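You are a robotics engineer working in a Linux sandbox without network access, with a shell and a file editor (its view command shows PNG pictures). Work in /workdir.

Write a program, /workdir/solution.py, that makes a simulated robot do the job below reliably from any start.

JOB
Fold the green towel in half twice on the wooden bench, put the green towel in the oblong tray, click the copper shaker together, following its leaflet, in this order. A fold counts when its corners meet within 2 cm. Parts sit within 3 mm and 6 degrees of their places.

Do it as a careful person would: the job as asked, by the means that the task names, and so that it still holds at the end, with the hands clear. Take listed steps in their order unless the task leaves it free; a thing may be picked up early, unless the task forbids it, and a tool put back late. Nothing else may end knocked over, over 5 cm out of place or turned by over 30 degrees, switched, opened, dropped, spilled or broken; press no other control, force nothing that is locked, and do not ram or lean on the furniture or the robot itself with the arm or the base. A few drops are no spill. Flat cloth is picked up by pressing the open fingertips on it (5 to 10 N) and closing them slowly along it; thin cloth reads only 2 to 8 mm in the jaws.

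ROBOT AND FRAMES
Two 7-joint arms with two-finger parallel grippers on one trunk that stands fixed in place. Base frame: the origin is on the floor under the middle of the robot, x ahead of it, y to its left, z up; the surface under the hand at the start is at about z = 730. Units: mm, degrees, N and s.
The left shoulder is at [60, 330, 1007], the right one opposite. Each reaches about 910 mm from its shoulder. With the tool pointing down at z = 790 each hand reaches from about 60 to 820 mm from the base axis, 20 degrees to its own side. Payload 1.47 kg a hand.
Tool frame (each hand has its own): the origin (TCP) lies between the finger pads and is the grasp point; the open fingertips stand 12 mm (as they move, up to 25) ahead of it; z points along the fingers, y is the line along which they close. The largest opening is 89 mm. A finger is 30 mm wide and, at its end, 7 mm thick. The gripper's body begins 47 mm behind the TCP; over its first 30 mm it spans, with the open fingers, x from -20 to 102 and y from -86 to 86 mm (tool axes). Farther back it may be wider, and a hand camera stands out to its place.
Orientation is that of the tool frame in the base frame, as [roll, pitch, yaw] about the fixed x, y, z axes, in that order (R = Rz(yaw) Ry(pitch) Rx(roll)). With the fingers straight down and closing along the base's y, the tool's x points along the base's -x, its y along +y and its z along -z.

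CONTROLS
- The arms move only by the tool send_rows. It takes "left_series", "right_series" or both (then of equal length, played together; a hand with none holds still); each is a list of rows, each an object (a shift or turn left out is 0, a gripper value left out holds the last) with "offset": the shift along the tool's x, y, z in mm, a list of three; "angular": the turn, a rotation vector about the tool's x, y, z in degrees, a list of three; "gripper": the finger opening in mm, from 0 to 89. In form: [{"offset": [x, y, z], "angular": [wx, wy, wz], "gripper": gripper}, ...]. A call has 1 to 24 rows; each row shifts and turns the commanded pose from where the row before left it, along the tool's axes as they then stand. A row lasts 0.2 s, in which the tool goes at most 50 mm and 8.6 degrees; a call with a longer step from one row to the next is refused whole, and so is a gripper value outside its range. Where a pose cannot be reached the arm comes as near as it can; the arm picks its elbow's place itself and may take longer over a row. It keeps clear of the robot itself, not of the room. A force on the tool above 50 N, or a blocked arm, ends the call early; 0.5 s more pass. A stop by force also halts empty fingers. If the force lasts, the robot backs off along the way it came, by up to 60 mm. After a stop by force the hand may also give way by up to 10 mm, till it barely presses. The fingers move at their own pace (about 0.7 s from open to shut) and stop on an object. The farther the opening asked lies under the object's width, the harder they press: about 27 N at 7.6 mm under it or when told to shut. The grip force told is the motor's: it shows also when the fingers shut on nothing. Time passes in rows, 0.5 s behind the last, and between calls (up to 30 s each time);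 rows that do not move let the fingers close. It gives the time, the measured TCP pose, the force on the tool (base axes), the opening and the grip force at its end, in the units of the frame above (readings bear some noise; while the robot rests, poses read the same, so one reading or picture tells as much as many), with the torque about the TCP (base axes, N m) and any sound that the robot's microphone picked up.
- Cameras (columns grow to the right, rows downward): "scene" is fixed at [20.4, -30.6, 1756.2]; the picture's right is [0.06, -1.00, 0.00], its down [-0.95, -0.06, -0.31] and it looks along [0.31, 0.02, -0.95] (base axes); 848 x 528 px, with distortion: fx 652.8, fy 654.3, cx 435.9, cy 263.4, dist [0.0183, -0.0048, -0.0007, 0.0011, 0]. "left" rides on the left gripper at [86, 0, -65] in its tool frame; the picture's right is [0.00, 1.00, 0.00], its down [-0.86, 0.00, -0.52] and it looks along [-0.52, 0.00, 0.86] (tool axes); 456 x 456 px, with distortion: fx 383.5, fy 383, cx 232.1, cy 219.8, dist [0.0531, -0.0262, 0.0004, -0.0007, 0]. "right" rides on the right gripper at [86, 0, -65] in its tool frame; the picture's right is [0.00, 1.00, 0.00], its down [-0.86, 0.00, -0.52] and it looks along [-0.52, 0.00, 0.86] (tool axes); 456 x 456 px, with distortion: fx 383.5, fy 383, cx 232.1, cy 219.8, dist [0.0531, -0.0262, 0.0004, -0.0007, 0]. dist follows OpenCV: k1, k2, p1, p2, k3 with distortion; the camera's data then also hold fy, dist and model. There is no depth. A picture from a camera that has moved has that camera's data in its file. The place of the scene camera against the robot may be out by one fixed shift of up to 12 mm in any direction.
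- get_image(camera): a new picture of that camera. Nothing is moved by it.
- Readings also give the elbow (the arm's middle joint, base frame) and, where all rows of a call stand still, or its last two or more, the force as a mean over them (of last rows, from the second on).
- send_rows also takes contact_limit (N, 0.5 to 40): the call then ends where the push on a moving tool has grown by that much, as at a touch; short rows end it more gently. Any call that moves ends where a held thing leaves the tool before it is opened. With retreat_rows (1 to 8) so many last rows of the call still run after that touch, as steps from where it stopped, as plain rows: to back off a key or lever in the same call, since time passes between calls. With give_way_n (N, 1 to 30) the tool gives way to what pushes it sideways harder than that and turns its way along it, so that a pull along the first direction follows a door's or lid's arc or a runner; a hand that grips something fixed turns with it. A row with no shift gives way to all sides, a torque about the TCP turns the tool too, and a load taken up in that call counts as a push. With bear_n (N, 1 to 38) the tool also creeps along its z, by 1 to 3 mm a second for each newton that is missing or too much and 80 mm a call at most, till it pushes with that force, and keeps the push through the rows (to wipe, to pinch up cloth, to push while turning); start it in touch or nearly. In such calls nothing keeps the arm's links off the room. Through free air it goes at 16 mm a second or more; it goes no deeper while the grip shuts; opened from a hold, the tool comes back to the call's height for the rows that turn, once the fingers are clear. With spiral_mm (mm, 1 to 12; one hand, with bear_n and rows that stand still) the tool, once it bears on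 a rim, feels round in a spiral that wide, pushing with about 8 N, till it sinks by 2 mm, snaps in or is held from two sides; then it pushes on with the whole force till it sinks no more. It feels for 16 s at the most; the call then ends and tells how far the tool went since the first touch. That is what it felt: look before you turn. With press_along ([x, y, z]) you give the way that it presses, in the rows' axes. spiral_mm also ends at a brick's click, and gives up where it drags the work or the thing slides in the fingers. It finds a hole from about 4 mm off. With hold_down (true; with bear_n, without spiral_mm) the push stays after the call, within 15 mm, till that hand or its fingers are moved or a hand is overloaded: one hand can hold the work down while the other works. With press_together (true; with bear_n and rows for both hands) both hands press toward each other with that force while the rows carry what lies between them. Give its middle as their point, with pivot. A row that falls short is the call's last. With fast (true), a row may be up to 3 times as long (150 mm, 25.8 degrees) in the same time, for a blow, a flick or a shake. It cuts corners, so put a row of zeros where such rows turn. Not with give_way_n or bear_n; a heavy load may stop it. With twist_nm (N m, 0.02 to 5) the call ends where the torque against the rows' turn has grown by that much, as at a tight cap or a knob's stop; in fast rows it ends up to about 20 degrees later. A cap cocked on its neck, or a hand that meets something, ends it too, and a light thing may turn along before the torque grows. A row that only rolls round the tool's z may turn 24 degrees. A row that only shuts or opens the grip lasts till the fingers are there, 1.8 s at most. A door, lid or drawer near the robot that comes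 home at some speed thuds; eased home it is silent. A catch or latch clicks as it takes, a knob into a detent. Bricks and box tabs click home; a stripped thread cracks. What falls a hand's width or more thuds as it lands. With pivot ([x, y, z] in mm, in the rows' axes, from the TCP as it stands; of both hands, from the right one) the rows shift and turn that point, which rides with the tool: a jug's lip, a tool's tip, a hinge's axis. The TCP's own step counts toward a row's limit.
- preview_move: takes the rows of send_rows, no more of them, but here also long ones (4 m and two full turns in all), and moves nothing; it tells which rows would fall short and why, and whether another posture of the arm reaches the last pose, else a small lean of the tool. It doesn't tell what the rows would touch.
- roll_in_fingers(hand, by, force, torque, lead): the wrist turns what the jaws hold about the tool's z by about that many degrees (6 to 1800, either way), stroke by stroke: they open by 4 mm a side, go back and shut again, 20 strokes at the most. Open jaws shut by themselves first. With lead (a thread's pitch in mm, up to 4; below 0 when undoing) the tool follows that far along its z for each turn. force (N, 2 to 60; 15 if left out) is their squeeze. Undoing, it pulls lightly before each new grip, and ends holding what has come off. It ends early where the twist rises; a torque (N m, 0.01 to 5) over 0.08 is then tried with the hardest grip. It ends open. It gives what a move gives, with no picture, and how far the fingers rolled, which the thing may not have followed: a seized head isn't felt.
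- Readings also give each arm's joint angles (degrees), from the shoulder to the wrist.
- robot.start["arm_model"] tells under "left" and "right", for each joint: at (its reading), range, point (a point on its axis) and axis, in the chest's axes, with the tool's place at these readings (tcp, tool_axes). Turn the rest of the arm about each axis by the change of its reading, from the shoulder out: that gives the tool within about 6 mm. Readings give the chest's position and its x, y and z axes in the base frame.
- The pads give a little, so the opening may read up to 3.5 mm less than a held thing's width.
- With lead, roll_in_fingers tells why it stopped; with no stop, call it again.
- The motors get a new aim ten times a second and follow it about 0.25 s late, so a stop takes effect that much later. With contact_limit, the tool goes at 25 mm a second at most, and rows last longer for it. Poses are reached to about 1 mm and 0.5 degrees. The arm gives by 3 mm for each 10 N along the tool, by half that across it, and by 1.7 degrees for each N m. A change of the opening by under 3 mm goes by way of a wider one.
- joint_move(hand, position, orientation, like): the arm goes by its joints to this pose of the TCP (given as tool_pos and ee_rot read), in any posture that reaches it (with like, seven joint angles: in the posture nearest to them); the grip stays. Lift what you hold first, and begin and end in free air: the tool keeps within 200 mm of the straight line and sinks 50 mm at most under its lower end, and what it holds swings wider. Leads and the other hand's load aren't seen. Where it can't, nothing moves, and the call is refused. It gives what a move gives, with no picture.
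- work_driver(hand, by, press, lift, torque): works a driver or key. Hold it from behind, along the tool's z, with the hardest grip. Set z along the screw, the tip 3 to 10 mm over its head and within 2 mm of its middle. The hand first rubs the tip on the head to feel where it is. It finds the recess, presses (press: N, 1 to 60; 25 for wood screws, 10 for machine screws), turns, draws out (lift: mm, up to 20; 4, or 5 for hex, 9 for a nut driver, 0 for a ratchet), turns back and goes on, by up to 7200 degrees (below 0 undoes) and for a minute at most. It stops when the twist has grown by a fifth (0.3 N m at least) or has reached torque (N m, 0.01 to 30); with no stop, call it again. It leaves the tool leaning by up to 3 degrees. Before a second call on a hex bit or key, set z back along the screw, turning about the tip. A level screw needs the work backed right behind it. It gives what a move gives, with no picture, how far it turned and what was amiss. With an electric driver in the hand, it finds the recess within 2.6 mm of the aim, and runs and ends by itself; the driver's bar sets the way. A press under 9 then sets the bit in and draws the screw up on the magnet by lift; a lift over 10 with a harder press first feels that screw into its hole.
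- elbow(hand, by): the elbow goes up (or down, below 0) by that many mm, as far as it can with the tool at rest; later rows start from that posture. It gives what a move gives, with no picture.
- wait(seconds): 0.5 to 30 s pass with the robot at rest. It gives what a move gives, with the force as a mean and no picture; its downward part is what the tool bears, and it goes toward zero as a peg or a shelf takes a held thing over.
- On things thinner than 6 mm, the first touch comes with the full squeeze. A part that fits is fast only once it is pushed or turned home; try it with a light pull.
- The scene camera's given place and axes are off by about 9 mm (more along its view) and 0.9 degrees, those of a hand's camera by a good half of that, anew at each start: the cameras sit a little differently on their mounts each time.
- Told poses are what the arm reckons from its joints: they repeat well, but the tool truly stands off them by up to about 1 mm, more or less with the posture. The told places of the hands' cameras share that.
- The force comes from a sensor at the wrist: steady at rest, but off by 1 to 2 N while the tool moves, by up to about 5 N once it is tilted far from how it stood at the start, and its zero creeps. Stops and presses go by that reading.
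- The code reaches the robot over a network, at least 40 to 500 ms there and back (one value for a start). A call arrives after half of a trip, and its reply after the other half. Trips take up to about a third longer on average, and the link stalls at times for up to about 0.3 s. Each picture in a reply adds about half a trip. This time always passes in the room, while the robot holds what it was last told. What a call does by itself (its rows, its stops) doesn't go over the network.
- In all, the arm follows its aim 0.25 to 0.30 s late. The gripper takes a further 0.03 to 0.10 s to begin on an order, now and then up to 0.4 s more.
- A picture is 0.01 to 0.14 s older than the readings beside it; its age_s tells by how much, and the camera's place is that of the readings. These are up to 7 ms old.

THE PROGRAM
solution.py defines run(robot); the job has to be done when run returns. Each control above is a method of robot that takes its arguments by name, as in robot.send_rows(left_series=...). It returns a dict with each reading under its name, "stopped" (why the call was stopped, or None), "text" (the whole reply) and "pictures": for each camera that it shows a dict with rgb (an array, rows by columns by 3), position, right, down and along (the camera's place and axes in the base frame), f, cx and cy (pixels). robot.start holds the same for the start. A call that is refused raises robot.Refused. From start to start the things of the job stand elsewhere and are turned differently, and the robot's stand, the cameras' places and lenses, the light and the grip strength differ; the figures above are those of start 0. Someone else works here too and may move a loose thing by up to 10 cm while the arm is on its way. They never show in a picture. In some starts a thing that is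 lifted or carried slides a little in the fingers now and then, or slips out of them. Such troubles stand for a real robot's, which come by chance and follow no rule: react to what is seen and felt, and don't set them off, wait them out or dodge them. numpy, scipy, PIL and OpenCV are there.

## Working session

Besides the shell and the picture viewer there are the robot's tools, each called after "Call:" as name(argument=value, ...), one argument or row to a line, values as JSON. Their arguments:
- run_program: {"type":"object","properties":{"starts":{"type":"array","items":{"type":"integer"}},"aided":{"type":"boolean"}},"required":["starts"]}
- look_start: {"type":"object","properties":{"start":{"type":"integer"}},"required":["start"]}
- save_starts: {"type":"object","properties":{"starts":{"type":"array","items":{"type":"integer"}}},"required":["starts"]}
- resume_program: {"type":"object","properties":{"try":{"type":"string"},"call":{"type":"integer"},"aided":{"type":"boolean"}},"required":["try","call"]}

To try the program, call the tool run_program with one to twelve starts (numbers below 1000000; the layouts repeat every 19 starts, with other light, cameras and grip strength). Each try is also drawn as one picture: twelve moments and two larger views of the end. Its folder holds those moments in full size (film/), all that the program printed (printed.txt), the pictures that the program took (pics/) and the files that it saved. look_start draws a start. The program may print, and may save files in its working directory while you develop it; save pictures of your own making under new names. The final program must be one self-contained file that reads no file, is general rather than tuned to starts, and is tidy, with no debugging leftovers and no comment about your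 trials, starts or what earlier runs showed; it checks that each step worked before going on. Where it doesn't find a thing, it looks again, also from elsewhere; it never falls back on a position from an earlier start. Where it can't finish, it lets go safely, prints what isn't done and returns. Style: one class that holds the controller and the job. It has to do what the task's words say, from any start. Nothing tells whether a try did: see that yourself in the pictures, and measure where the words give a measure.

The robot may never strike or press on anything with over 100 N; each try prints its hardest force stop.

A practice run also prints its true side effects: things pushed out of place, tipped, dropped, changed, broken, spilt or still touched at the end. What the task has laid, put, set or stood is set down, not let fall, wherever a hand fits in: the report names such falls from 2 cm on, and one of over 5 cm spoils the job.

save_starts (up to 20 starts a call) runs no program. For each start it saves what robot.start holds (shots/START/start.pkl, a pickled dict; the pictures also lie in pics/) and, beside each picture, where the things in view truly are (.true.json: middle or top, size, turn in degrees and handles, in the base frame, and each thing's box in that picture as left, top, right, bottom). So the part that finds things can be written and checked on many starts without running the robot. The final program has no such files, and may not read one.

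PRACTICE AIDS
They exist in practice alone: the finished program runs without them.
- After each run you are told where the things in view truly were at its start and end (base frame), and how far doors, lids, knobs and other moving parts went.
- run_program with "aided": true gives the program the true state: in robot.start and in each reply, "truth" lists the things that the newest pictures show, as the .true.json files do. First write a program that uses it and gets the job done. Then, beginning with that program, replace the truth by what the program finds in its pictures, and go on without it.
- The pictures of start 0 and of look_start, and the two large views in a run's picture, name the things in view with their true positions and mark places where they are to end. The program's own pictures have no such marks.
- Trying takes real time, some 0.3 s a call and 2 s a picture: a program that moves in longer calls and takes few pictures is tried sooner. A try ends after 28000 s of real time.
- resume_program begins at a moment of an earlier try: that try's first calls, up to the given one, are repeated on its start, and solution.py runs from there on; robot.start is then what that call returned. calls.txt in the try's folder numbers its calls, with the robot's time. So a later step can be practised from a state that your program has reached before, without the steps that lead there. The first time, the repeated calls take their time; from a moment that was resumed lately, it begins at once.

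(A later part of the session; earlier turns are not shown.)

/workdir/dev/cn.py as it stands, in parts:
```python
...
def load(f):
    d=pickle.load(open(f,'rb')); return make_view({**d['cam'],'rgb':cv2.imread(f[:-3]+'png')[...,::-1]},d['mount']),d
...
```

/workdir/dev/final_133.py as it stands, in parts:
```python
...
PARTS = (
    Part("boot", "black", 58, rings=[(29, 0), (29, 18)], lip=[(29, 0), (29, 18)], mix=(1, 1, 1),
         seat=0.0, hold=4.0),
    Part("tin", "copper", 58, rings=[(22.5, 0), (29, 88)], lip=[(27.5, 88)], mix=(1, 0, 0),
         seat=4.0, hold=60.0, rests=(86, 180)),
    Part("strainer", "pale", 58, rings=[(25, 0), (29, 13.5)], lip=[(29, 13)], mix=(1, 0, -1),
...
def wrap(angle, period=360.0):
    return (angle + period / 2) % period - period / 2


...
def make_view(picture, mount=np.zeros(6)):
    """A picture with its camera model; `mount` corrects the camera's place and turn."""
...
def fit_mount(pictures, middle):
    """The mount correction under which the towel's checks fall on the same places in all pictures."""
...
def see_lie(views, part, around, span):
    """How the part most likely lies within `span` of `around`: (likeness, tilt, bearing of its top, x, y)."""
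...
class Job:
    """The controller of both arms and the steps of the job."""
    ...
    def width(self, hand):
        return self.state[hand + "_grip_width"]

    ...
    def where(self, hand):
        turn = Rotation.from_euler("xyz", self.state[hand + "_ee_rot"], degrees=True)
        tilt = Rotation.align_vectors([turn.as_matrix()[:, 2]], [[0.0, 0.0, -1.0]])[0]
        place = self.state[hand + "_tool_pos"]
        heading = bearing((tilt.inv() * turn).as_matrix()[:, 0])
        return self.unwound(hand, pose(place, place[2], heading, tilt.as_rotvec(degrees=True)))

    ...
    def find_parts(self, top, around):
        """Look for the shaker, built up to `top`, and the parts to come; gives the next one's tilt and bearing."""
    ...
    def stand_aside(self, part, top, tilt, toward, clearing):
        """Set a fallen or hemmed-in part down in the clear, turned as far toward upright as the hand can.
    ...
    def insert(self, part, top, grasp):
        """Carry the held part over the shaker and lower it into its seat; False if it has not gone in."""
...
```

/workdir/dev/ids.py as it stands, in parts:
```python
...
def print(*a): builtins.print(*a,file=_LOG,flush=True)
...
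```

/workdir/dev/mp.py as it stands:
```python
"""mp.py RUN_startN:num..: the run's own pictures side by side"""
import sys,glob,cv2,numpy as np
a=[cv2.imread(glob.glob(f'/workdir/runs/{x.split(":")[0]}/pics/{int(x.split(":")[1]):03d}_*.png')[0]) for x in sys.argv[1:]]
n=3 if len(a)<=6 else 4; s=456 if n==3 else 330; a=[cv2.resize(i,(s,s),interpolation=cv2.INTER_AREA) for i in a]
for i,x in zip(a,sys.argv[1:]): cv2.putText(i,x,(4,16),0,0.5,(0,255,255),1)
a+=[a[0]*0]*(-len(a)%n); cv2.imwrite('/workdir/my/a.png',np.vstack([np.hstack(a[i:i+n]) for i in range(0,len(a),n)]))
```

View /workdir/my/c187a.png

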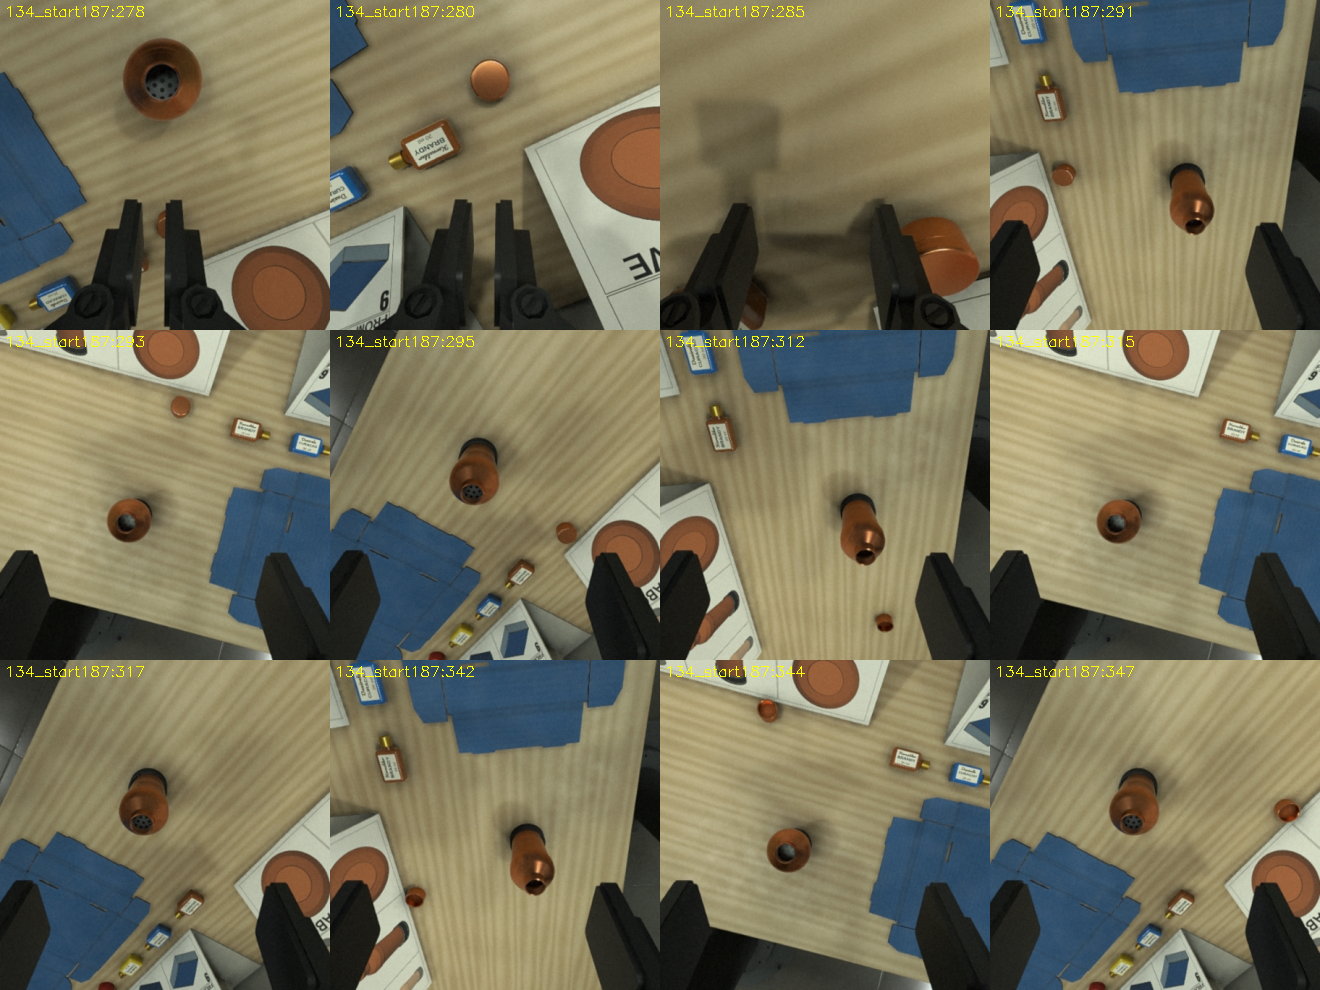

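View /workdir/my/c187b.png

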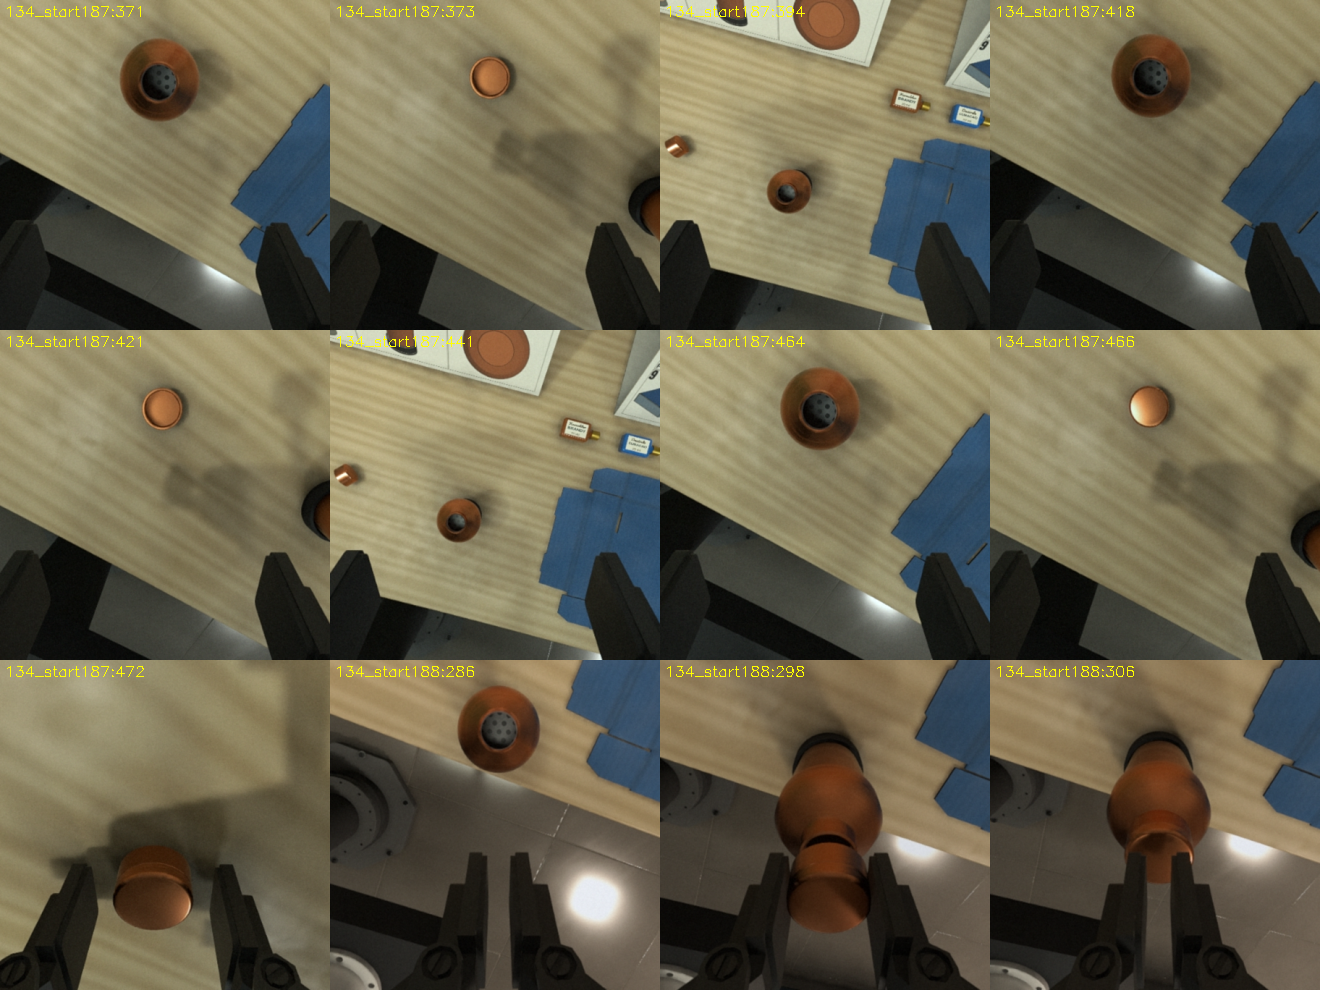

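```bash
cd /workdir/dev; cat ../runs/134_start187/pics/291_right.json; ls ../runs/134_start187/pics | grep -c true; cat > rp.py <<'EOF'
import sys,json,glob,cv2,numpy as np
sys.path.insert(0,'/workdir/dev')
import final_133 as S
def pic(run,n):
    f=glob.glob(f'/workdir/runs/{run}/pics/{n:03d}_right.png')[0]
    d=json.load(open(f[:-4]+'.json')); d['rgb']=cv2.imread(f)[...,::-1].copy(); return d
if __name__=='__main__':
    R='134_start187'
    m=S.fit_mount([pic(R,n) for n in (25,19,22)],np.array([505.,129.])); print(m.round(2))
    cap=S.PARTS[4]
    for tri,spot in (((27,30,32),(505,-216)),((291,293,295),(505,-216)),((312,315,317),(505,-216)),((319,321,323),(505,34)),((342,344,347),(505,-216)),((365,367,369),(505,-216)),((392,394,396),(505,-216)),((412,414,416),(505,-216)),((438,441,443),(505,-216)),((457,460,462),(505,-216))):
        v=[S.make_view(pic(R,n),m) for n in tri]
        print(tri,np.round(S.see_lie(v,cap,np.array(spot,float),330),2),'upright only',np.round(S.see_lie(v,cap._replace(rests=()),np.array(spot,float),330),2))
EOF
python3 rp.py; R=134_start187; python3 mp.py $R:319 $R:321 $R:323 $R:325 $R:327 $R:344
```

```text
{"position": [505.4, -415.9, 1130.3], "right": [-0.9951, 0.0981, 0.0011], "down": [0.0878, 0.8858, 0.4557], "along": [0.0437, 0.4536, -0.8901], "f": 383.5, "cx": 232.1, "cy": 219.8, "fy": 383.0, "dist": [0.0531, -0.0262, 0.0004, -0.0007, 0], "model": "radial", "age_s": 0.03}0
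[ 6.08 -0.57 -6.95  0.26  0.23 -0.73]
(27, 30, 32) [   0.99    0.      0.    634.   -246.  ] upright only [   0.99    0.      0.    634.   -246.  ]
(291, 293, 295) [   1.    0.    0.  672. -203.] upright only [   1.    0.    0.  672. -203.]
(312, 315, 317) [ 4.40e-01  9.10e+01  6.60e+01  4.82e+02 -1.78e+02] upright only [ 3.30e-01  0.00e+00  0.00e+00  4.85e+02 -1.72e+02]
(319, 321, 323) [  0.9   0.    0.  428.   98. ] upright only [  0.9   0.    0.  428.   98. ]
(342, 344, 347) [  0.99   0.     0.   683.   -73.  ] upright only [  0.99   0.     0.   683.   -73.  ]
(365, 367, 369) [  0.93   0.     0.   486.    33.  ] upright only [  0.93   0.     0.   486.    33.  ]
(392, 394, 396) [  0.93  91.   312.   488.    29.  ] upright only [  0.58   0.     0.   487.    37.  ]
(412, 414, 416) [  0.94   0.     0.   464.    16.  ] upright only [  0.94   0.     0.   464.    16.  ]
(438, 441, 443) [  0.92  91.   132.   489.    31.  ] upright only [  0.56   0.     0.   487.    37.  ]
(457, 460, 462) [  0.89   0.     0.   486.    38.  ] upright only [  0.89   0.     0.   486.    38.  ]
```

View /workdir/my/a.png

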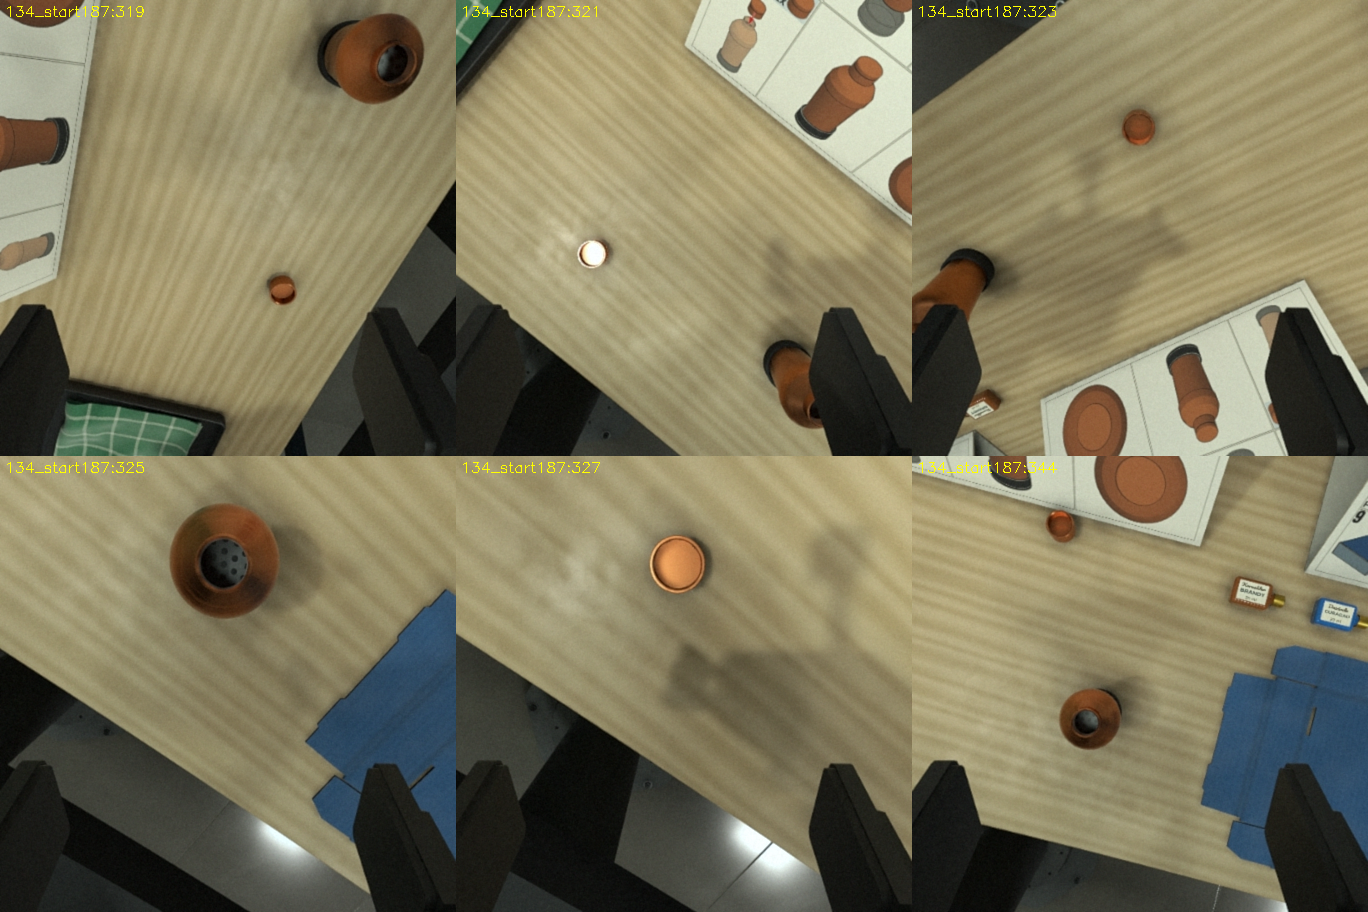

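```bash
cd /workdir; cat > solution.py <<'EOF'
def run(robot):
    print(robot.start["text"])
    print(robot.start.get("stopped"))
EOF
```

```text
(no output)
```

Call:
resume_program(
  try="134_start187",
  call=263,
)

```text
start 187: the program ran to its end; ended at 581 s after 0 calls; force stops 0; side effects: none; picture: runs/135_start187/film.png
truly, at the start (base frame, mm): green towel middle [505.0, 129.0, 731.0], its own corners [[662.0, 344.0, 731.0], [362.0, 347.0, 731.0], [354.0, -76.0, 731.0], [654.0, -79.0, 732.0]], 100% lying open; wooden bench top [599.0, -151.0, 730.0], turned 90.0 degrees; tray top [550.0, 451.0, 734.0], turned -90.0 degrees; shaker boot middle [472.0, -175.0, 739.0], turned 39.0 degrees; shaker tin middle [456.0, -278.0, 774.0], turned 164.0 degrees; strainer middle [360.0, -131.0, 737.0], turned -27.0 degrees; shaker dome middle [626.0, -163.0, 751.0], turned 150.0 degrees; shaker cap middle [634.0, -247.0, 739.0], turned -128.0 degrees; blue box inner wall middle [478.0, -351.0, 731.0], turned to 0.0 degrees (shut 90.0, open 0.0); blue box wall top middle [478.0, -378.0, 731.0], turned to -0.0 degrees (shut 90.0, open 0.0); blue box front wall middle [478.0, -405.0, 731.0], turned to -0.0 degrees (shut 90.0, open 0.0); blue box right front ear middle [363.0, -404.0, 731.0], turned to -0.0 degrees (shut 90.0, open 0.0); brandy middle [662.0, -329.0, 739.0], turned -90.0 degrees; oblong tray middle [550.0, 451.0, 740.0], turned -90.0 degrees; blue box left front ear middle [594.0, -404.0, 731.0], turned to -0.0 degrees (shut 90.0, open 0.0); curacao middle [662.0, -434.0, 739.0], turned -90.0 degrees
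truly, at the end (base frame, mm): green towel middle [551.0, 450.0, 739.0], its own corners [[450.0, 376.0, 736.0], [446.0, 383.0, 735.0], [456.0, 373.0, 742.0], [454.0, 375.0, 740.0]], 26% lying open; wooden bench top [599.0, -151.0, 730.0], turned 90.0 degrees; tray top [548.0, 448.0, 734.0], turned -90.0 degrees; shaker boot middle [473.0, -175.0, 739.0], turned 39.0 degrees; shaker tin middle [474.0, -176.0, 778.0], turned 164.0 degrees; strainer middle [473.0, -176.0, 817.0], turned -27.0 degrees; shaker dome middle [474.0, -176.0, 833.0], turned 150.0 degrees; shaker cap middle [429.0, 98.0, 739.0], turned 59.0 degrees; shaker leaflet middle [799.0, -35.0, 863.0], turned -90.0 degrees; blue box inner wall middle [478.0, -351.0, 731.0], turned to 0.0 degrees (shut 90.0, open 0.0); ring handle middle [455.0, 680.0, 760.0], turned 90.0 degrees; oblong tray middle [548.0, 448.0, 740.0], turned -90.0 degrees; blue box wall top middle [478.0, -378.0, 731.0], turned to -0.0 degrees (shut 90.0, open 0.0); green shot cup middle [540.0, 680.0, 758.0], turned 90.0 degrees; blue box front wall middle [478.0, -405.0, 731.0], turned to -0.0 degrees (shut 90.0, open 0.0)
truly, parts that move: blue box inner wall turns from 90 (shut) to 0 (open) degrees: 0 at the start, 0 to 0 on the way, 0 at the end; blue box wall top turns from 90 (shut) to 0 (open) degrees: -0 at the start, -0 to -0 on the way, -0 at the end; blue box front wall turns from 90 (shut) to 0 (open) degrees: -0 at the start, -0 to -0 on the way, -0 at the end; blue box right front ear turns from 90 (shut) to 0 (open) degrees: -0 at the start, -0 to -0 on the way, -0 at the end; blue box left front ear turns from 90 (shut) to 0 (open) degrees: -0 at the start, -0 to -0 on the way, -0 at the end; blue box right side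 turns from 90 (shut) to 0 (open) degrees: 0 at the start, 0 to 0 on the way, 0 at the end; blue box right back ear turns from 90 (shut) to 0 (open) degrees: 0 at the start, 0 to 0 on the way, 0 at the end; blue box back wall turns from 90 (shut) to 0 (open) degrees: -0 at the start, -0 to -0 on the way, -0 at the end
time_s: 580.9
left_tool_pos: [300.3, 469.7, 1050.2]
left_ee_rot: [-179.8, 0.0, -0.1]
left_force: [-0.2, -0.9, -0.7]
left_moment: [0.11, -0.03, 0.01]
left_grip_width: 88.7
left_grasp_force: 0.1
left_joint angles: [-28.6, -40.1, -1.1, 137.6, -0.9, 82.3, -29.4]
left_elbow: [-71.0, 260.0, 1265.0]
right_tool_pos: [491.1, 25.0, 832.6]
right_ee_rot: [179.3, 18.1, -45.0]
right_force: [0.4, -1.7, -1.7]
right_moment: [0.19, 0.07, -0.04]
right_grip_width: 13.6
right_grasp_force: 0.1
right_joint angles: [35.4, 28.9, -2.3, 101.0, 22.5, 56.7, 64.7]
right_elbow: [214.1, -223.1, 1238.1]
right joints allow a turn about the tool's z of: [120.0, -290.0]
chest position: [0.3, -0.1, 1006.9]
chest axes: [[1.0, 0.0, -0.0003], [0.0, 1.0, 0.0002], [0.0003, -0.0002, 1.0]]
heard: thud
stopped in row 19 (right hand): the held thing left the tool; the commanded pose is now the measured one
stopped in row 19 (right hand): the held thing left the tool; the commanded pose is now the measured one
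```

Call:
resume_program(
  try="134_start187",
  call=291,
)

```text
start 187: the program ran to its end; ended at 643 s after 0 calls; force stops 0; side effects: none; picture: runs/136_start187/film.png
truly, at the start (base frame, mm): green towel middle [505.0, 129.0, 731.0], its own corners [[662.0, 344.0, 731.0], [362.0, 347.0, 731.0], [354.0, -76.0, 731.0], [654.0, -79.0, 732.0]], 100% lying open; wooden bench top [599.0, -151.0, 730.0], turned 90.0 degrees; tray top [550.0, 451.0, 734.0], turned -90.0 degrees; shaker boot middle [472.0, -175.0, 739.0], turned 39.0 degrees; shaker tin middle [456.0, -278.0, 774.0], turned 164.0 degrees; strainer middle [360.0, -131.0, 737.0], turned -27.0 degrees; shaker dome middle [626.0, -163.0, 751.0], turned 150.0 degrees; shaker cap middle [634.0, -247.0, 739.0], turned -128.0 degrees; blue box inner wall middle [478.0, -351.0, 731.0], turned to 0.0 degrees (shut 90.0, open 0.0); blue box wall top middle [478.0, -378.0, 731.0], turned to -0.0 degrees (shut 90.0, open 0.0); blue box front wall middle [478.0, -405.0, 731.0], turned to -0.0 degrees (shut 90.0, open 0.0); blue box right front ear middle [363.0, -404.0, 731.0], turned to -0.0 degrees (shut 90.0, open 0.0); brandy middle [662.0, -329.0, 739.0], turned -90.0 degrees; oblong tray middle [550.0, 451.0, 740.0], turned -90.0 degrees; blue box left front ear middle [594.0, -404.0, 731.0], turned to -0.0 degrees (shut 90.0, open 0.0); curacao middle [662.0, -434.0, 739.0], turned -90.0 degrees
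truly, at the end (base frame, mm): green towel middle [551.0, 450.0, 739.0], its own corners [[450.0, 376.0, 736.0], [446.0, 383.0, 735.0], [456.0, 373.0, 742.0], [454.0, 375.0, 740.0]], 26% lying open; tray top [548.0, 448.0, 734.0], turned -90.0 degrees; shaker boot middle [473.0, -175.0, 739.0], turned 39.0 degrees; shaker tin middle [474.0, -176.0, 778.0], turned 164.0 degrees; strainer middle [473.0, -176.0, 817.0], turned -27.0 degrees; shaker dome middle [474.0, -176.0, 833.0], turned 150.0 degrees; shaker cap middle [474.0, 84.0, 739.0], turned -13.0 degrees; shaker leaflet middle [799.0, -35.0, 863.0], turned -90.0 degrees; ring handle middle [455.0, 680.0, 760.0], turned 90.0 degrees; oblong tray middle [548.0, 448.0, 740.0], turned -90.0 degrees; blue box inner wall middle [478.0, -351.0, 731.0], turned to 0.0 degrees (shut 90.0, open 0.0); green shot cup middle [540.0, 680.0, 758.0], turned 90.0 degrees; brandy middle [662.0, -329.0, 739.0], turned -90.0 degrees; blue box wall top middle [478.0, -378.0, 731.0], turned to -0.0 degrees (shut 90.0, open 0.0)
truly, parts that move: blue box inner wall turns from 90 (shut) to 0 (open) degrees: 0 at the start, 0 to 0 on the way, 0 at the end; blue box wall top turns from 90 (shut) to 0 (open) degrees: -0 at the start, -0 to -0 on the way, -0 at the end; blue box front wall turns from 90 (shut) to 0 (open) degrees: -0 at the start, -0 to -0 on the way, -0 at the end; blue box right front ear turns from 90 (shut) to 0 (open) degrees: -0 at the start, -0 to -0 on the way, -0 at the end; blue box left front ear turns from 90 (shut) to 0 (open) degrees: -0 at the start, -0 to -0 on the way, -0 at the end; blue box right side turns from 90 (shut) to 0 (open) degrees: 0 at the start, 0 to 0 on the way, 0 at the end
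time_s: 642.3
left_tool_pos: [299.6, 470.2, 1050.3]
left_ee_rot: [-179.8, 0.0, -0.1]
left_force: [-0.1, -0.5, -0.4]
left_moment: [0.05, -0.01, 0.01]
left_grip_width: 88.7
left_grasp_force: 0.1
left_joint angles: [-28.6, -40.1, -1.1, 137.6, -0.9, 82.4, -29.4]
left_elbow: [-71.0, 260.0, 1265.0]
right_tool_pos: [474.4, 42.5, 879.8]
right_ee_rot: [-180.0, -13.4, -44.9]
right_force: [-0.5, -0.3, 0.1]
right_moment: [0.05, -0.06, 0.01]
right_grip_width: 14.3
right_grasp_force: 0.1
right_joint angles: [60.6, 22.6, -15.9, 103.9, -9.0, 54.7, 96.0]
right_elbow: [151.1, -198.1, 1258.1]
right joints allow a turn about the tool's z of: [120.0, -280.0]
chest position: [0.0, 0.1, 1006.9]
chest axes: [[1.0, 0.0, 0.0], [0.0, 1.0, 0.0], [0.0, 0.0, 1.0]]
None
```

```bash
cd /workdir; cp dev/final_133.py solution.py; ls runs | tail -3
```

```text
134_start191
135_start187
136_start187
```

```bash
cd /workdir; awk 'NR>=300{printf "%s:%s:%.1f ", $1, substr($4,1,4), $2-p} {p=$2}' runs/134_start187/calls.txt; echo; echo; for d in runs/133_start* runs/134_start*; do echo -n "$d: "; ls $d/pics | grep png | awk -F'[_.]' '{a[NR]=$2} END{n=0; for(i=NR;i>0&&a[i]=="right";i--)n++; print n" right pictures in the shaker step"}'; done
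```

```text
300:join:3.2 301:get_:0.5 302:join:4.4 303:send:1.7 304:send:6.5 305:send:2.4 306:send:1.9 307:send:1.1 308:send:1.2 309:send:1.9 310:send:5.8 311:send:5.1 312:send:4.1 313:send:1.7 314:send:1.8 315:send:1.1 316:send:2.0 317:join:2.6 318:get_:0.4 319:join:3.3 320:get_:0.5 321:join:3.2 322:get_:0.5 323:join:4.6 324:get_:0.4 325:join:2.8 326:get_:0.5 327:send:2.4 328:join:2.4 329:send:1.7 330:send:6.5 331:send:1.7 332:send:1.1 333:send:1.2 334:send:1.1 335:send:2.0 336:send:5.7 337:send:2.4 338:send:4.3 339:send:1.7 340:send:1.8 341:send:1.1 342:send:1.9 343:join:2.9 344:get_:0.4 345:join:3.3 346:get_:0.5 347:join:3.2 348:get_:0.5 349:join:6.0 350:send:1.2 351:send:6.5 352:send:1.5 353:send:1.1 354:send:1.2 355:send:1.1 356:send:2.0 357:send:2.7 358:send:1.9 359:send:1.3 360:send:1.3 361:send:1.9 362:join:2.8 363:get_:0.4 364:join:4.1 365:get_:0.4 366:join:3.3 367:get_:0.4 368:join:4.5 369:get_:0.4 370:join:2.0 371:get_:0.5 372:send:1.6 373:join:2.4 374:send:1.6 375:send:6.5 376:send:1.7 377:send:1.2 378:send:1.1 379:send:2.0 380:send:5.7 381:send:2.5 382:send:4.2 383:send:1.8 384:send:1.9 385:send:1.1 386:send:2.0 387:join:3.6 388:get_:0.5 389:join:3.3 390:get_:0.5 391:join:3.2 392:get_:0.5 393:join:6.2 394:send:1.7 395:send:6.4 396:send:1.8 397:send:1.1 398:send:2.0 399:send:5.9 400:send:4.2 401:send:1.7 402:send:1.7 403:send:1.2 404:send:1.9 405:join:3.5 406:get_:0.5 407:join:3.3 408:get_:0.4 409:join:3.3 410:get_:0.4 411:join:4.2 412:get_:0.5 413:join:2.8 414:get_:0.4 415:send:2.5 416:send:6.6 417:send:1.5 418:send:1.2 419:send:1.1 420:get_:0.5 421:send:2.1 422:send:5.9 423:send:1.2 424:get_:0.4 425:send:4.1 426:send:1.7 427:send:1.2 428:send:1.9 429:send:1.2 430:send:1.1 431:get_:0.5 432:send:3.3 433:send:2.9 434:send:1.2 435:send:1.1 436:send:1.2 437:join:2.2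 

runs/133_start173: 22 right pictures in the shaker step
runs/133_start174: 22 right pictures in the shaker step
runs/133_start175: 22 right pictures in the shaker step
runs/133_start176: 22 right pictures in the shaker step
runs/133_start177: 28 right pictures in the shaker step
runs/133_start178: 28 right pictures in the shaker step
runs/133_start179: 25 right pictures in the shaker step
runs/133_start180: 22 right pictures in the shaker step
runs/133_start181: 22 right pictures in the shaker step
runs/133_start182: 27 right pictures in the shaker step
runs/133_start183: 22 right pictures in the shaker step
runs/133_start184: 22 right pictures in the shaker step
runs/134_start185: 22 right pictures in the shaker step
runs/134_start186: 22 right pictures in the shaker step
runs/134_start187: 58 right pictures in the shaker step
runs/134_start188: 22 right pictures in the shaker step
runs/134_start189: 22 right pictures in the shaker step
runs/134_start190: 22 right pictures in the shaker step
runs/134_start191: 22 right pictures in the shaker step
```

```bash
cd /workdir/dev; cat > sh_m.py <<'EOF'
"""sh_m.py RUN: all pictures of the shaker step, small"""
import sys,glob,cv2,numpy as np,os
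rows=[]
for R in sys.argv[1:]:
    f=sorted(glob.glob(f'/workdir/runs/{R}/pics/*.png')); k=len(f)
    while 'right' in f[k-1]: k-=1
    a=[cv2.resize(cv2.imread(x),(196,196),interpolation=cv2.INTER_AREA) for x in f[k:]]
    for i,x in zip(a,f[k:]): cv2.putText(i,R[-3:]+':'+os.path.basename(x)[:3],(3,12),0,0.4,(0,255,255),1)
    a+=[a[0]*0]*(-len(a)%7); rows+=[np.hstack(a[i:i+7]) for i in range(0,len(a),7)]
cv2.imwrite('/workdir/my/a.png',np.vstack(rows))
EOF
python3 sh_m.py 133_start177 133_start178; cp ../my/a.png ../my/r1.png; python3 sh_m.py 133_start179 133_start182; cp ../my/a.png ../my/r2.png
```

```text
(no output)
```

View /workdir/my/r1.png

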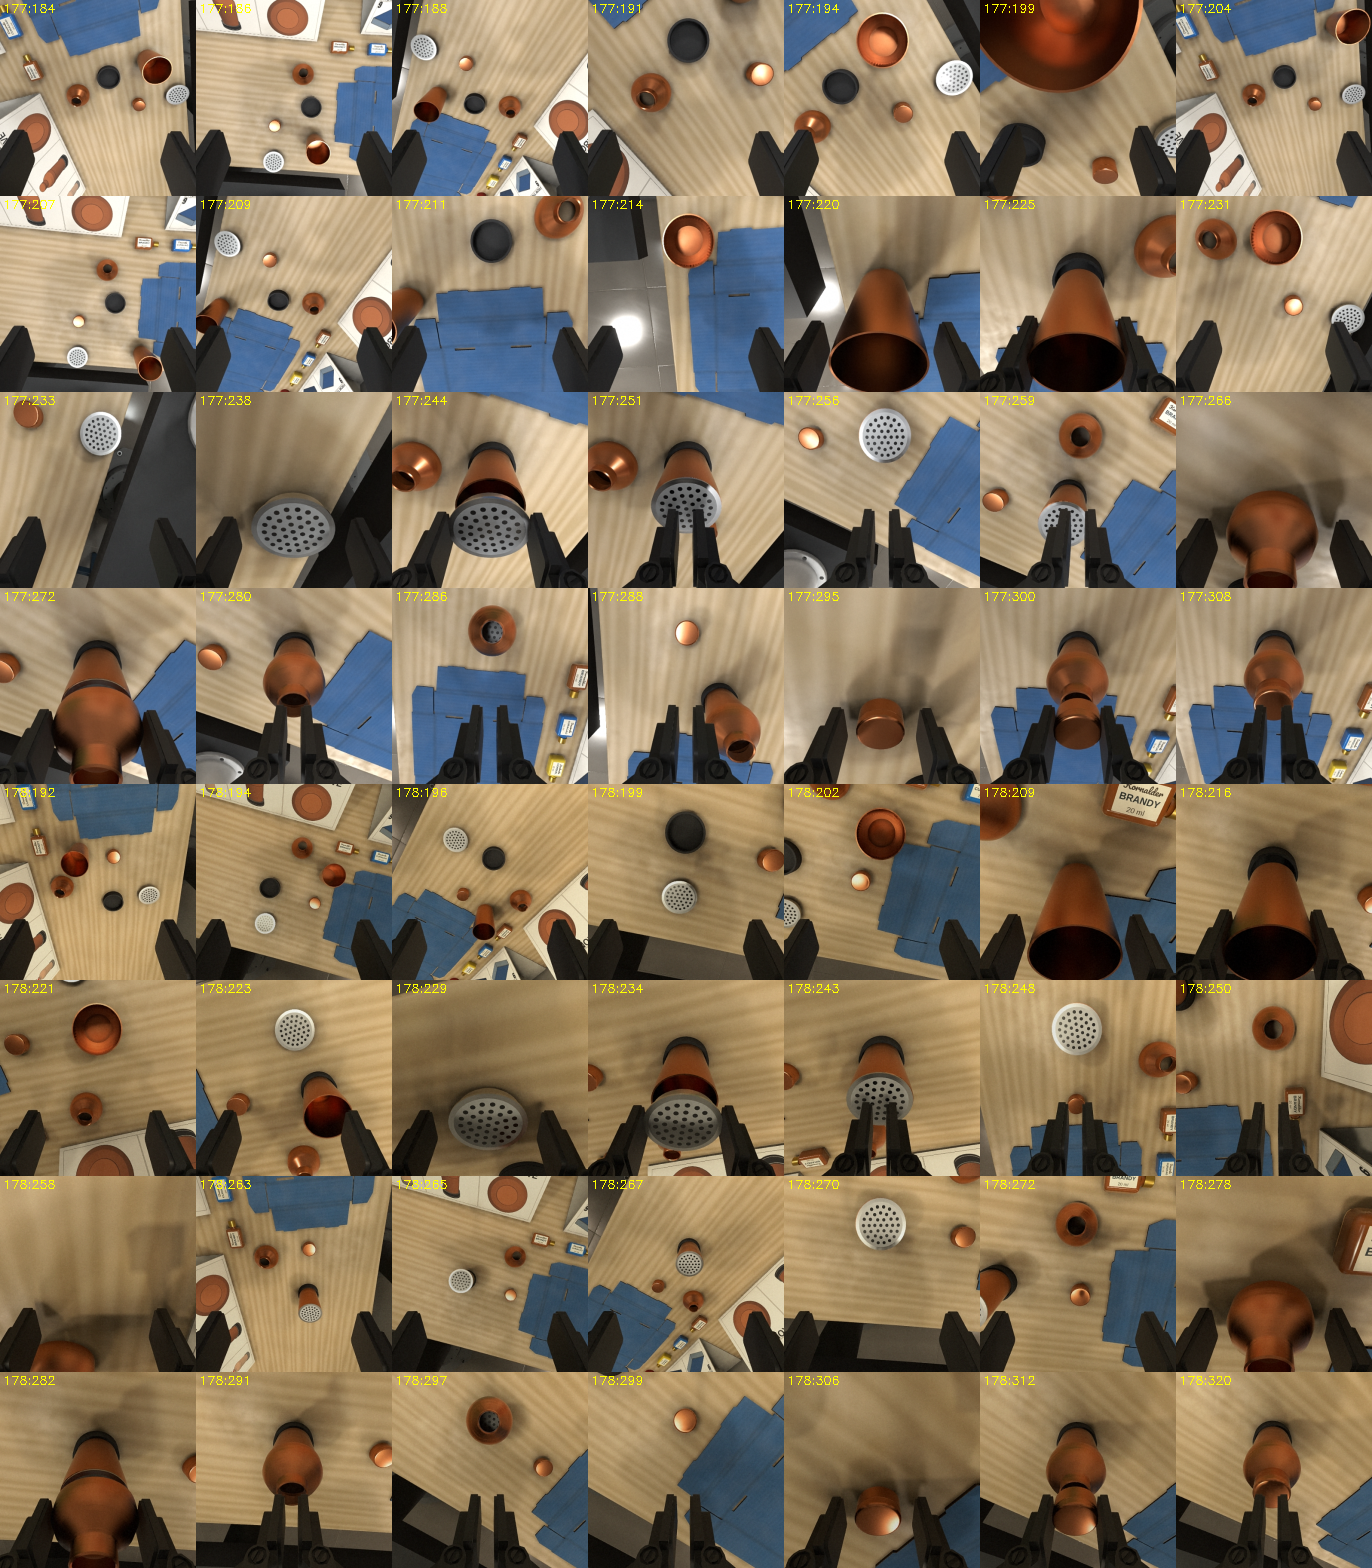

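View /workdir/my/r2.png

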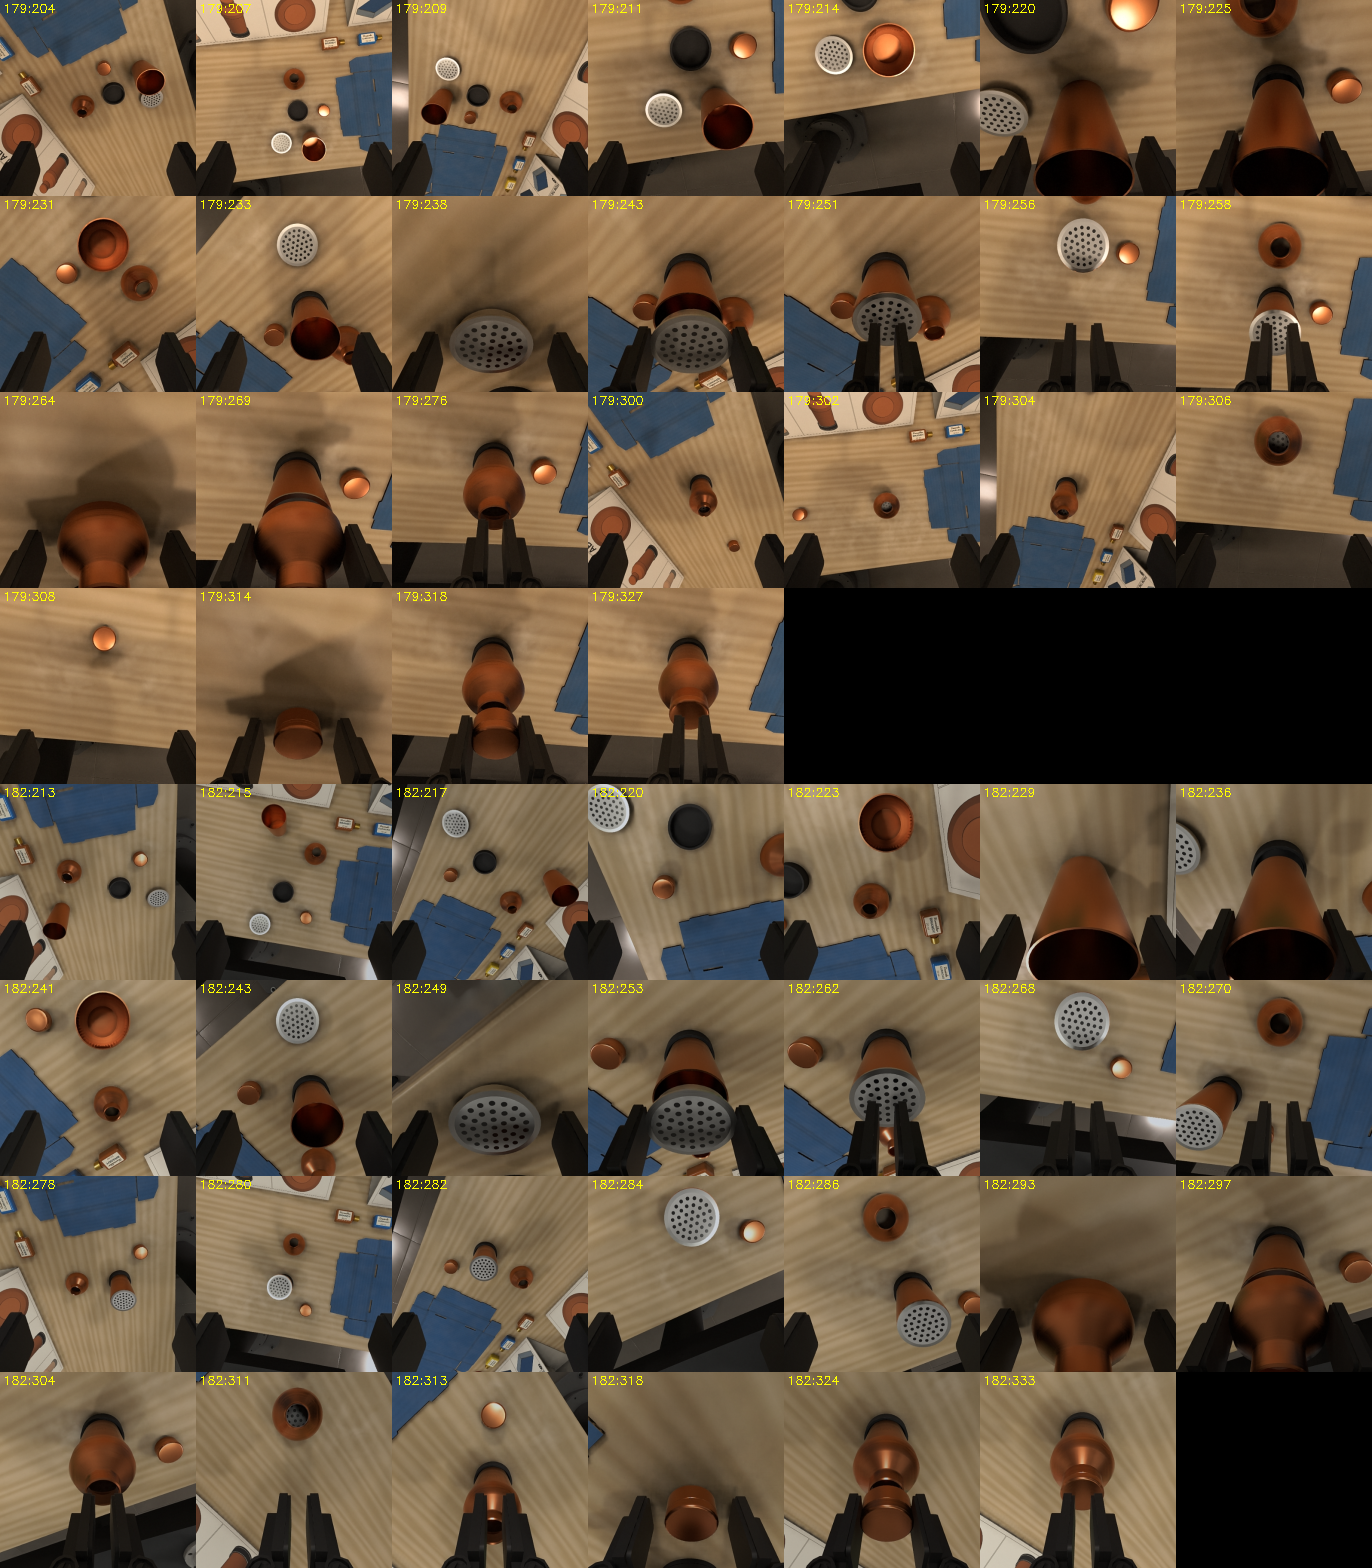

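```bash
cd /workdir/dev
ls ../runs/133_start179/pics | grep png | head -14 | tr '\n' ' '; awk 'NR>=235{printf "%s:%s ", $1, substr($4,1,4)}' ../runs/133_start179/calls.txt; echo
cat > g31.py <<'EOF'

class Probe(Job):
    def call(self, control, **arguments):
        reply = Job.call(self, control, **arguments)
        heard = [l for l in reply["text"].splitlines() if l.startswith("heard")]
        if control == "send_rows" and (self.state["right_grasp_force"] > 2 or heard or reply["stopped"]):
            p = self.where("right")
            self.log.append(f"z{p[2]-730:.0f}/t{np.hypot(*p[4:]):.0f}/w{self.width('right')}/F{self.state['right_grasp_force']:.0f}"
                            + ("/LEFT" if "left the tool" in (reply["stopped"] or "") else "/stop" if reply["stopped"] else "") + "".join(heard))
        return reply


def run(robot):
    robot.start.setdefault("arm_model", ARM)
    job = Probe(robot)
    job.mount["right"] = np.array(MOUNT)
    cap, dome, laid = PARTS[4], PARTS[3], None
    for k in range(COUNT):
        job.log = []
        lie = job.find_parts(dome, np.array(MIDDLE) - [0, 200])
        if "cap" not in job.places:
            print("lost"); return
        if not lie[0]:
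            lie = (180, 0.0)
        elif laid is not None:
            lie = (lie[0], laid + wrap(lie[1] - laid, 180))
        at = job.places["cap"].round()
        laid = job.stand_aside(cap, dome, *lie, np.array(MIDDLE))
        print(at, lie[0], *job.log)
EOF
cat > mkp.py <<'EOF'
"""mkp.py BASE RUN mx my count"""
import sys,glob,pickle,numpy as np,rp
base,R,mx,my,count=sys.argv[1:6]
ns=[int(f.split('/')[-1][:3]) for f in sorted(glob.glob(f'/workdir/runs/{R}/pics/*_right.png'))][1:4]
m=rp.S.fit_mount([rp.pic(R,n) for n in (ns[2],ns[0],ns[1])],np.array([float(mx),float(my)]))
arm=pickle.load(open(sorted(glob.glob('/workdir/shots/*/start.pkl'))[0],'rb'))['arm_model']
open('/workdir/solution.py','w').write(open(base).read()+f"\nMOUNT={m.round(3).tolist()}\nMIDDLE=[{float(mx)},{float(my)}]\nCOUNT={count}\nARM={arm!r}\n"+open('g31.py').read())
print(m.round(2))
EOF
python3 mkp.py final_133.py 134_start187 505 129 8; python3 -c "import ast;ast.parse(open('/workdir/solution.py').read())"
```

```text
000_left.png 000_right.png 000_scene.png 005_scene.png 010_left.png 014_left.png 016_left.png 019_left.png 023_right.png 026_right.png 028_right.png 031_right.png 033_right.png 036_right.png 235:send 236:send 237:send 238:send 239:send 240:join 241:send 242:send 243:send 244:send 245:send 246:send 247:send 248:send 249:send 250:send 251:send 252:send 253:send 254:send 255:join 256:get_ 257:join 258:get_ 259:join 260:get_ 261:join 262:get_ 263:join 264:get_ 265:send 266:send 267:send 268:send 269:get_ 270:send 271:send 272:send 273:get_ 274:send 275:send 276:send 277:send 278:send 279:send 280:send 281:get_ 282:send 283:send 284:send 285:send 286:send 287:join 
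[ 6.08 -0.57 -6.95  0.26  0.23 -0.73]
```

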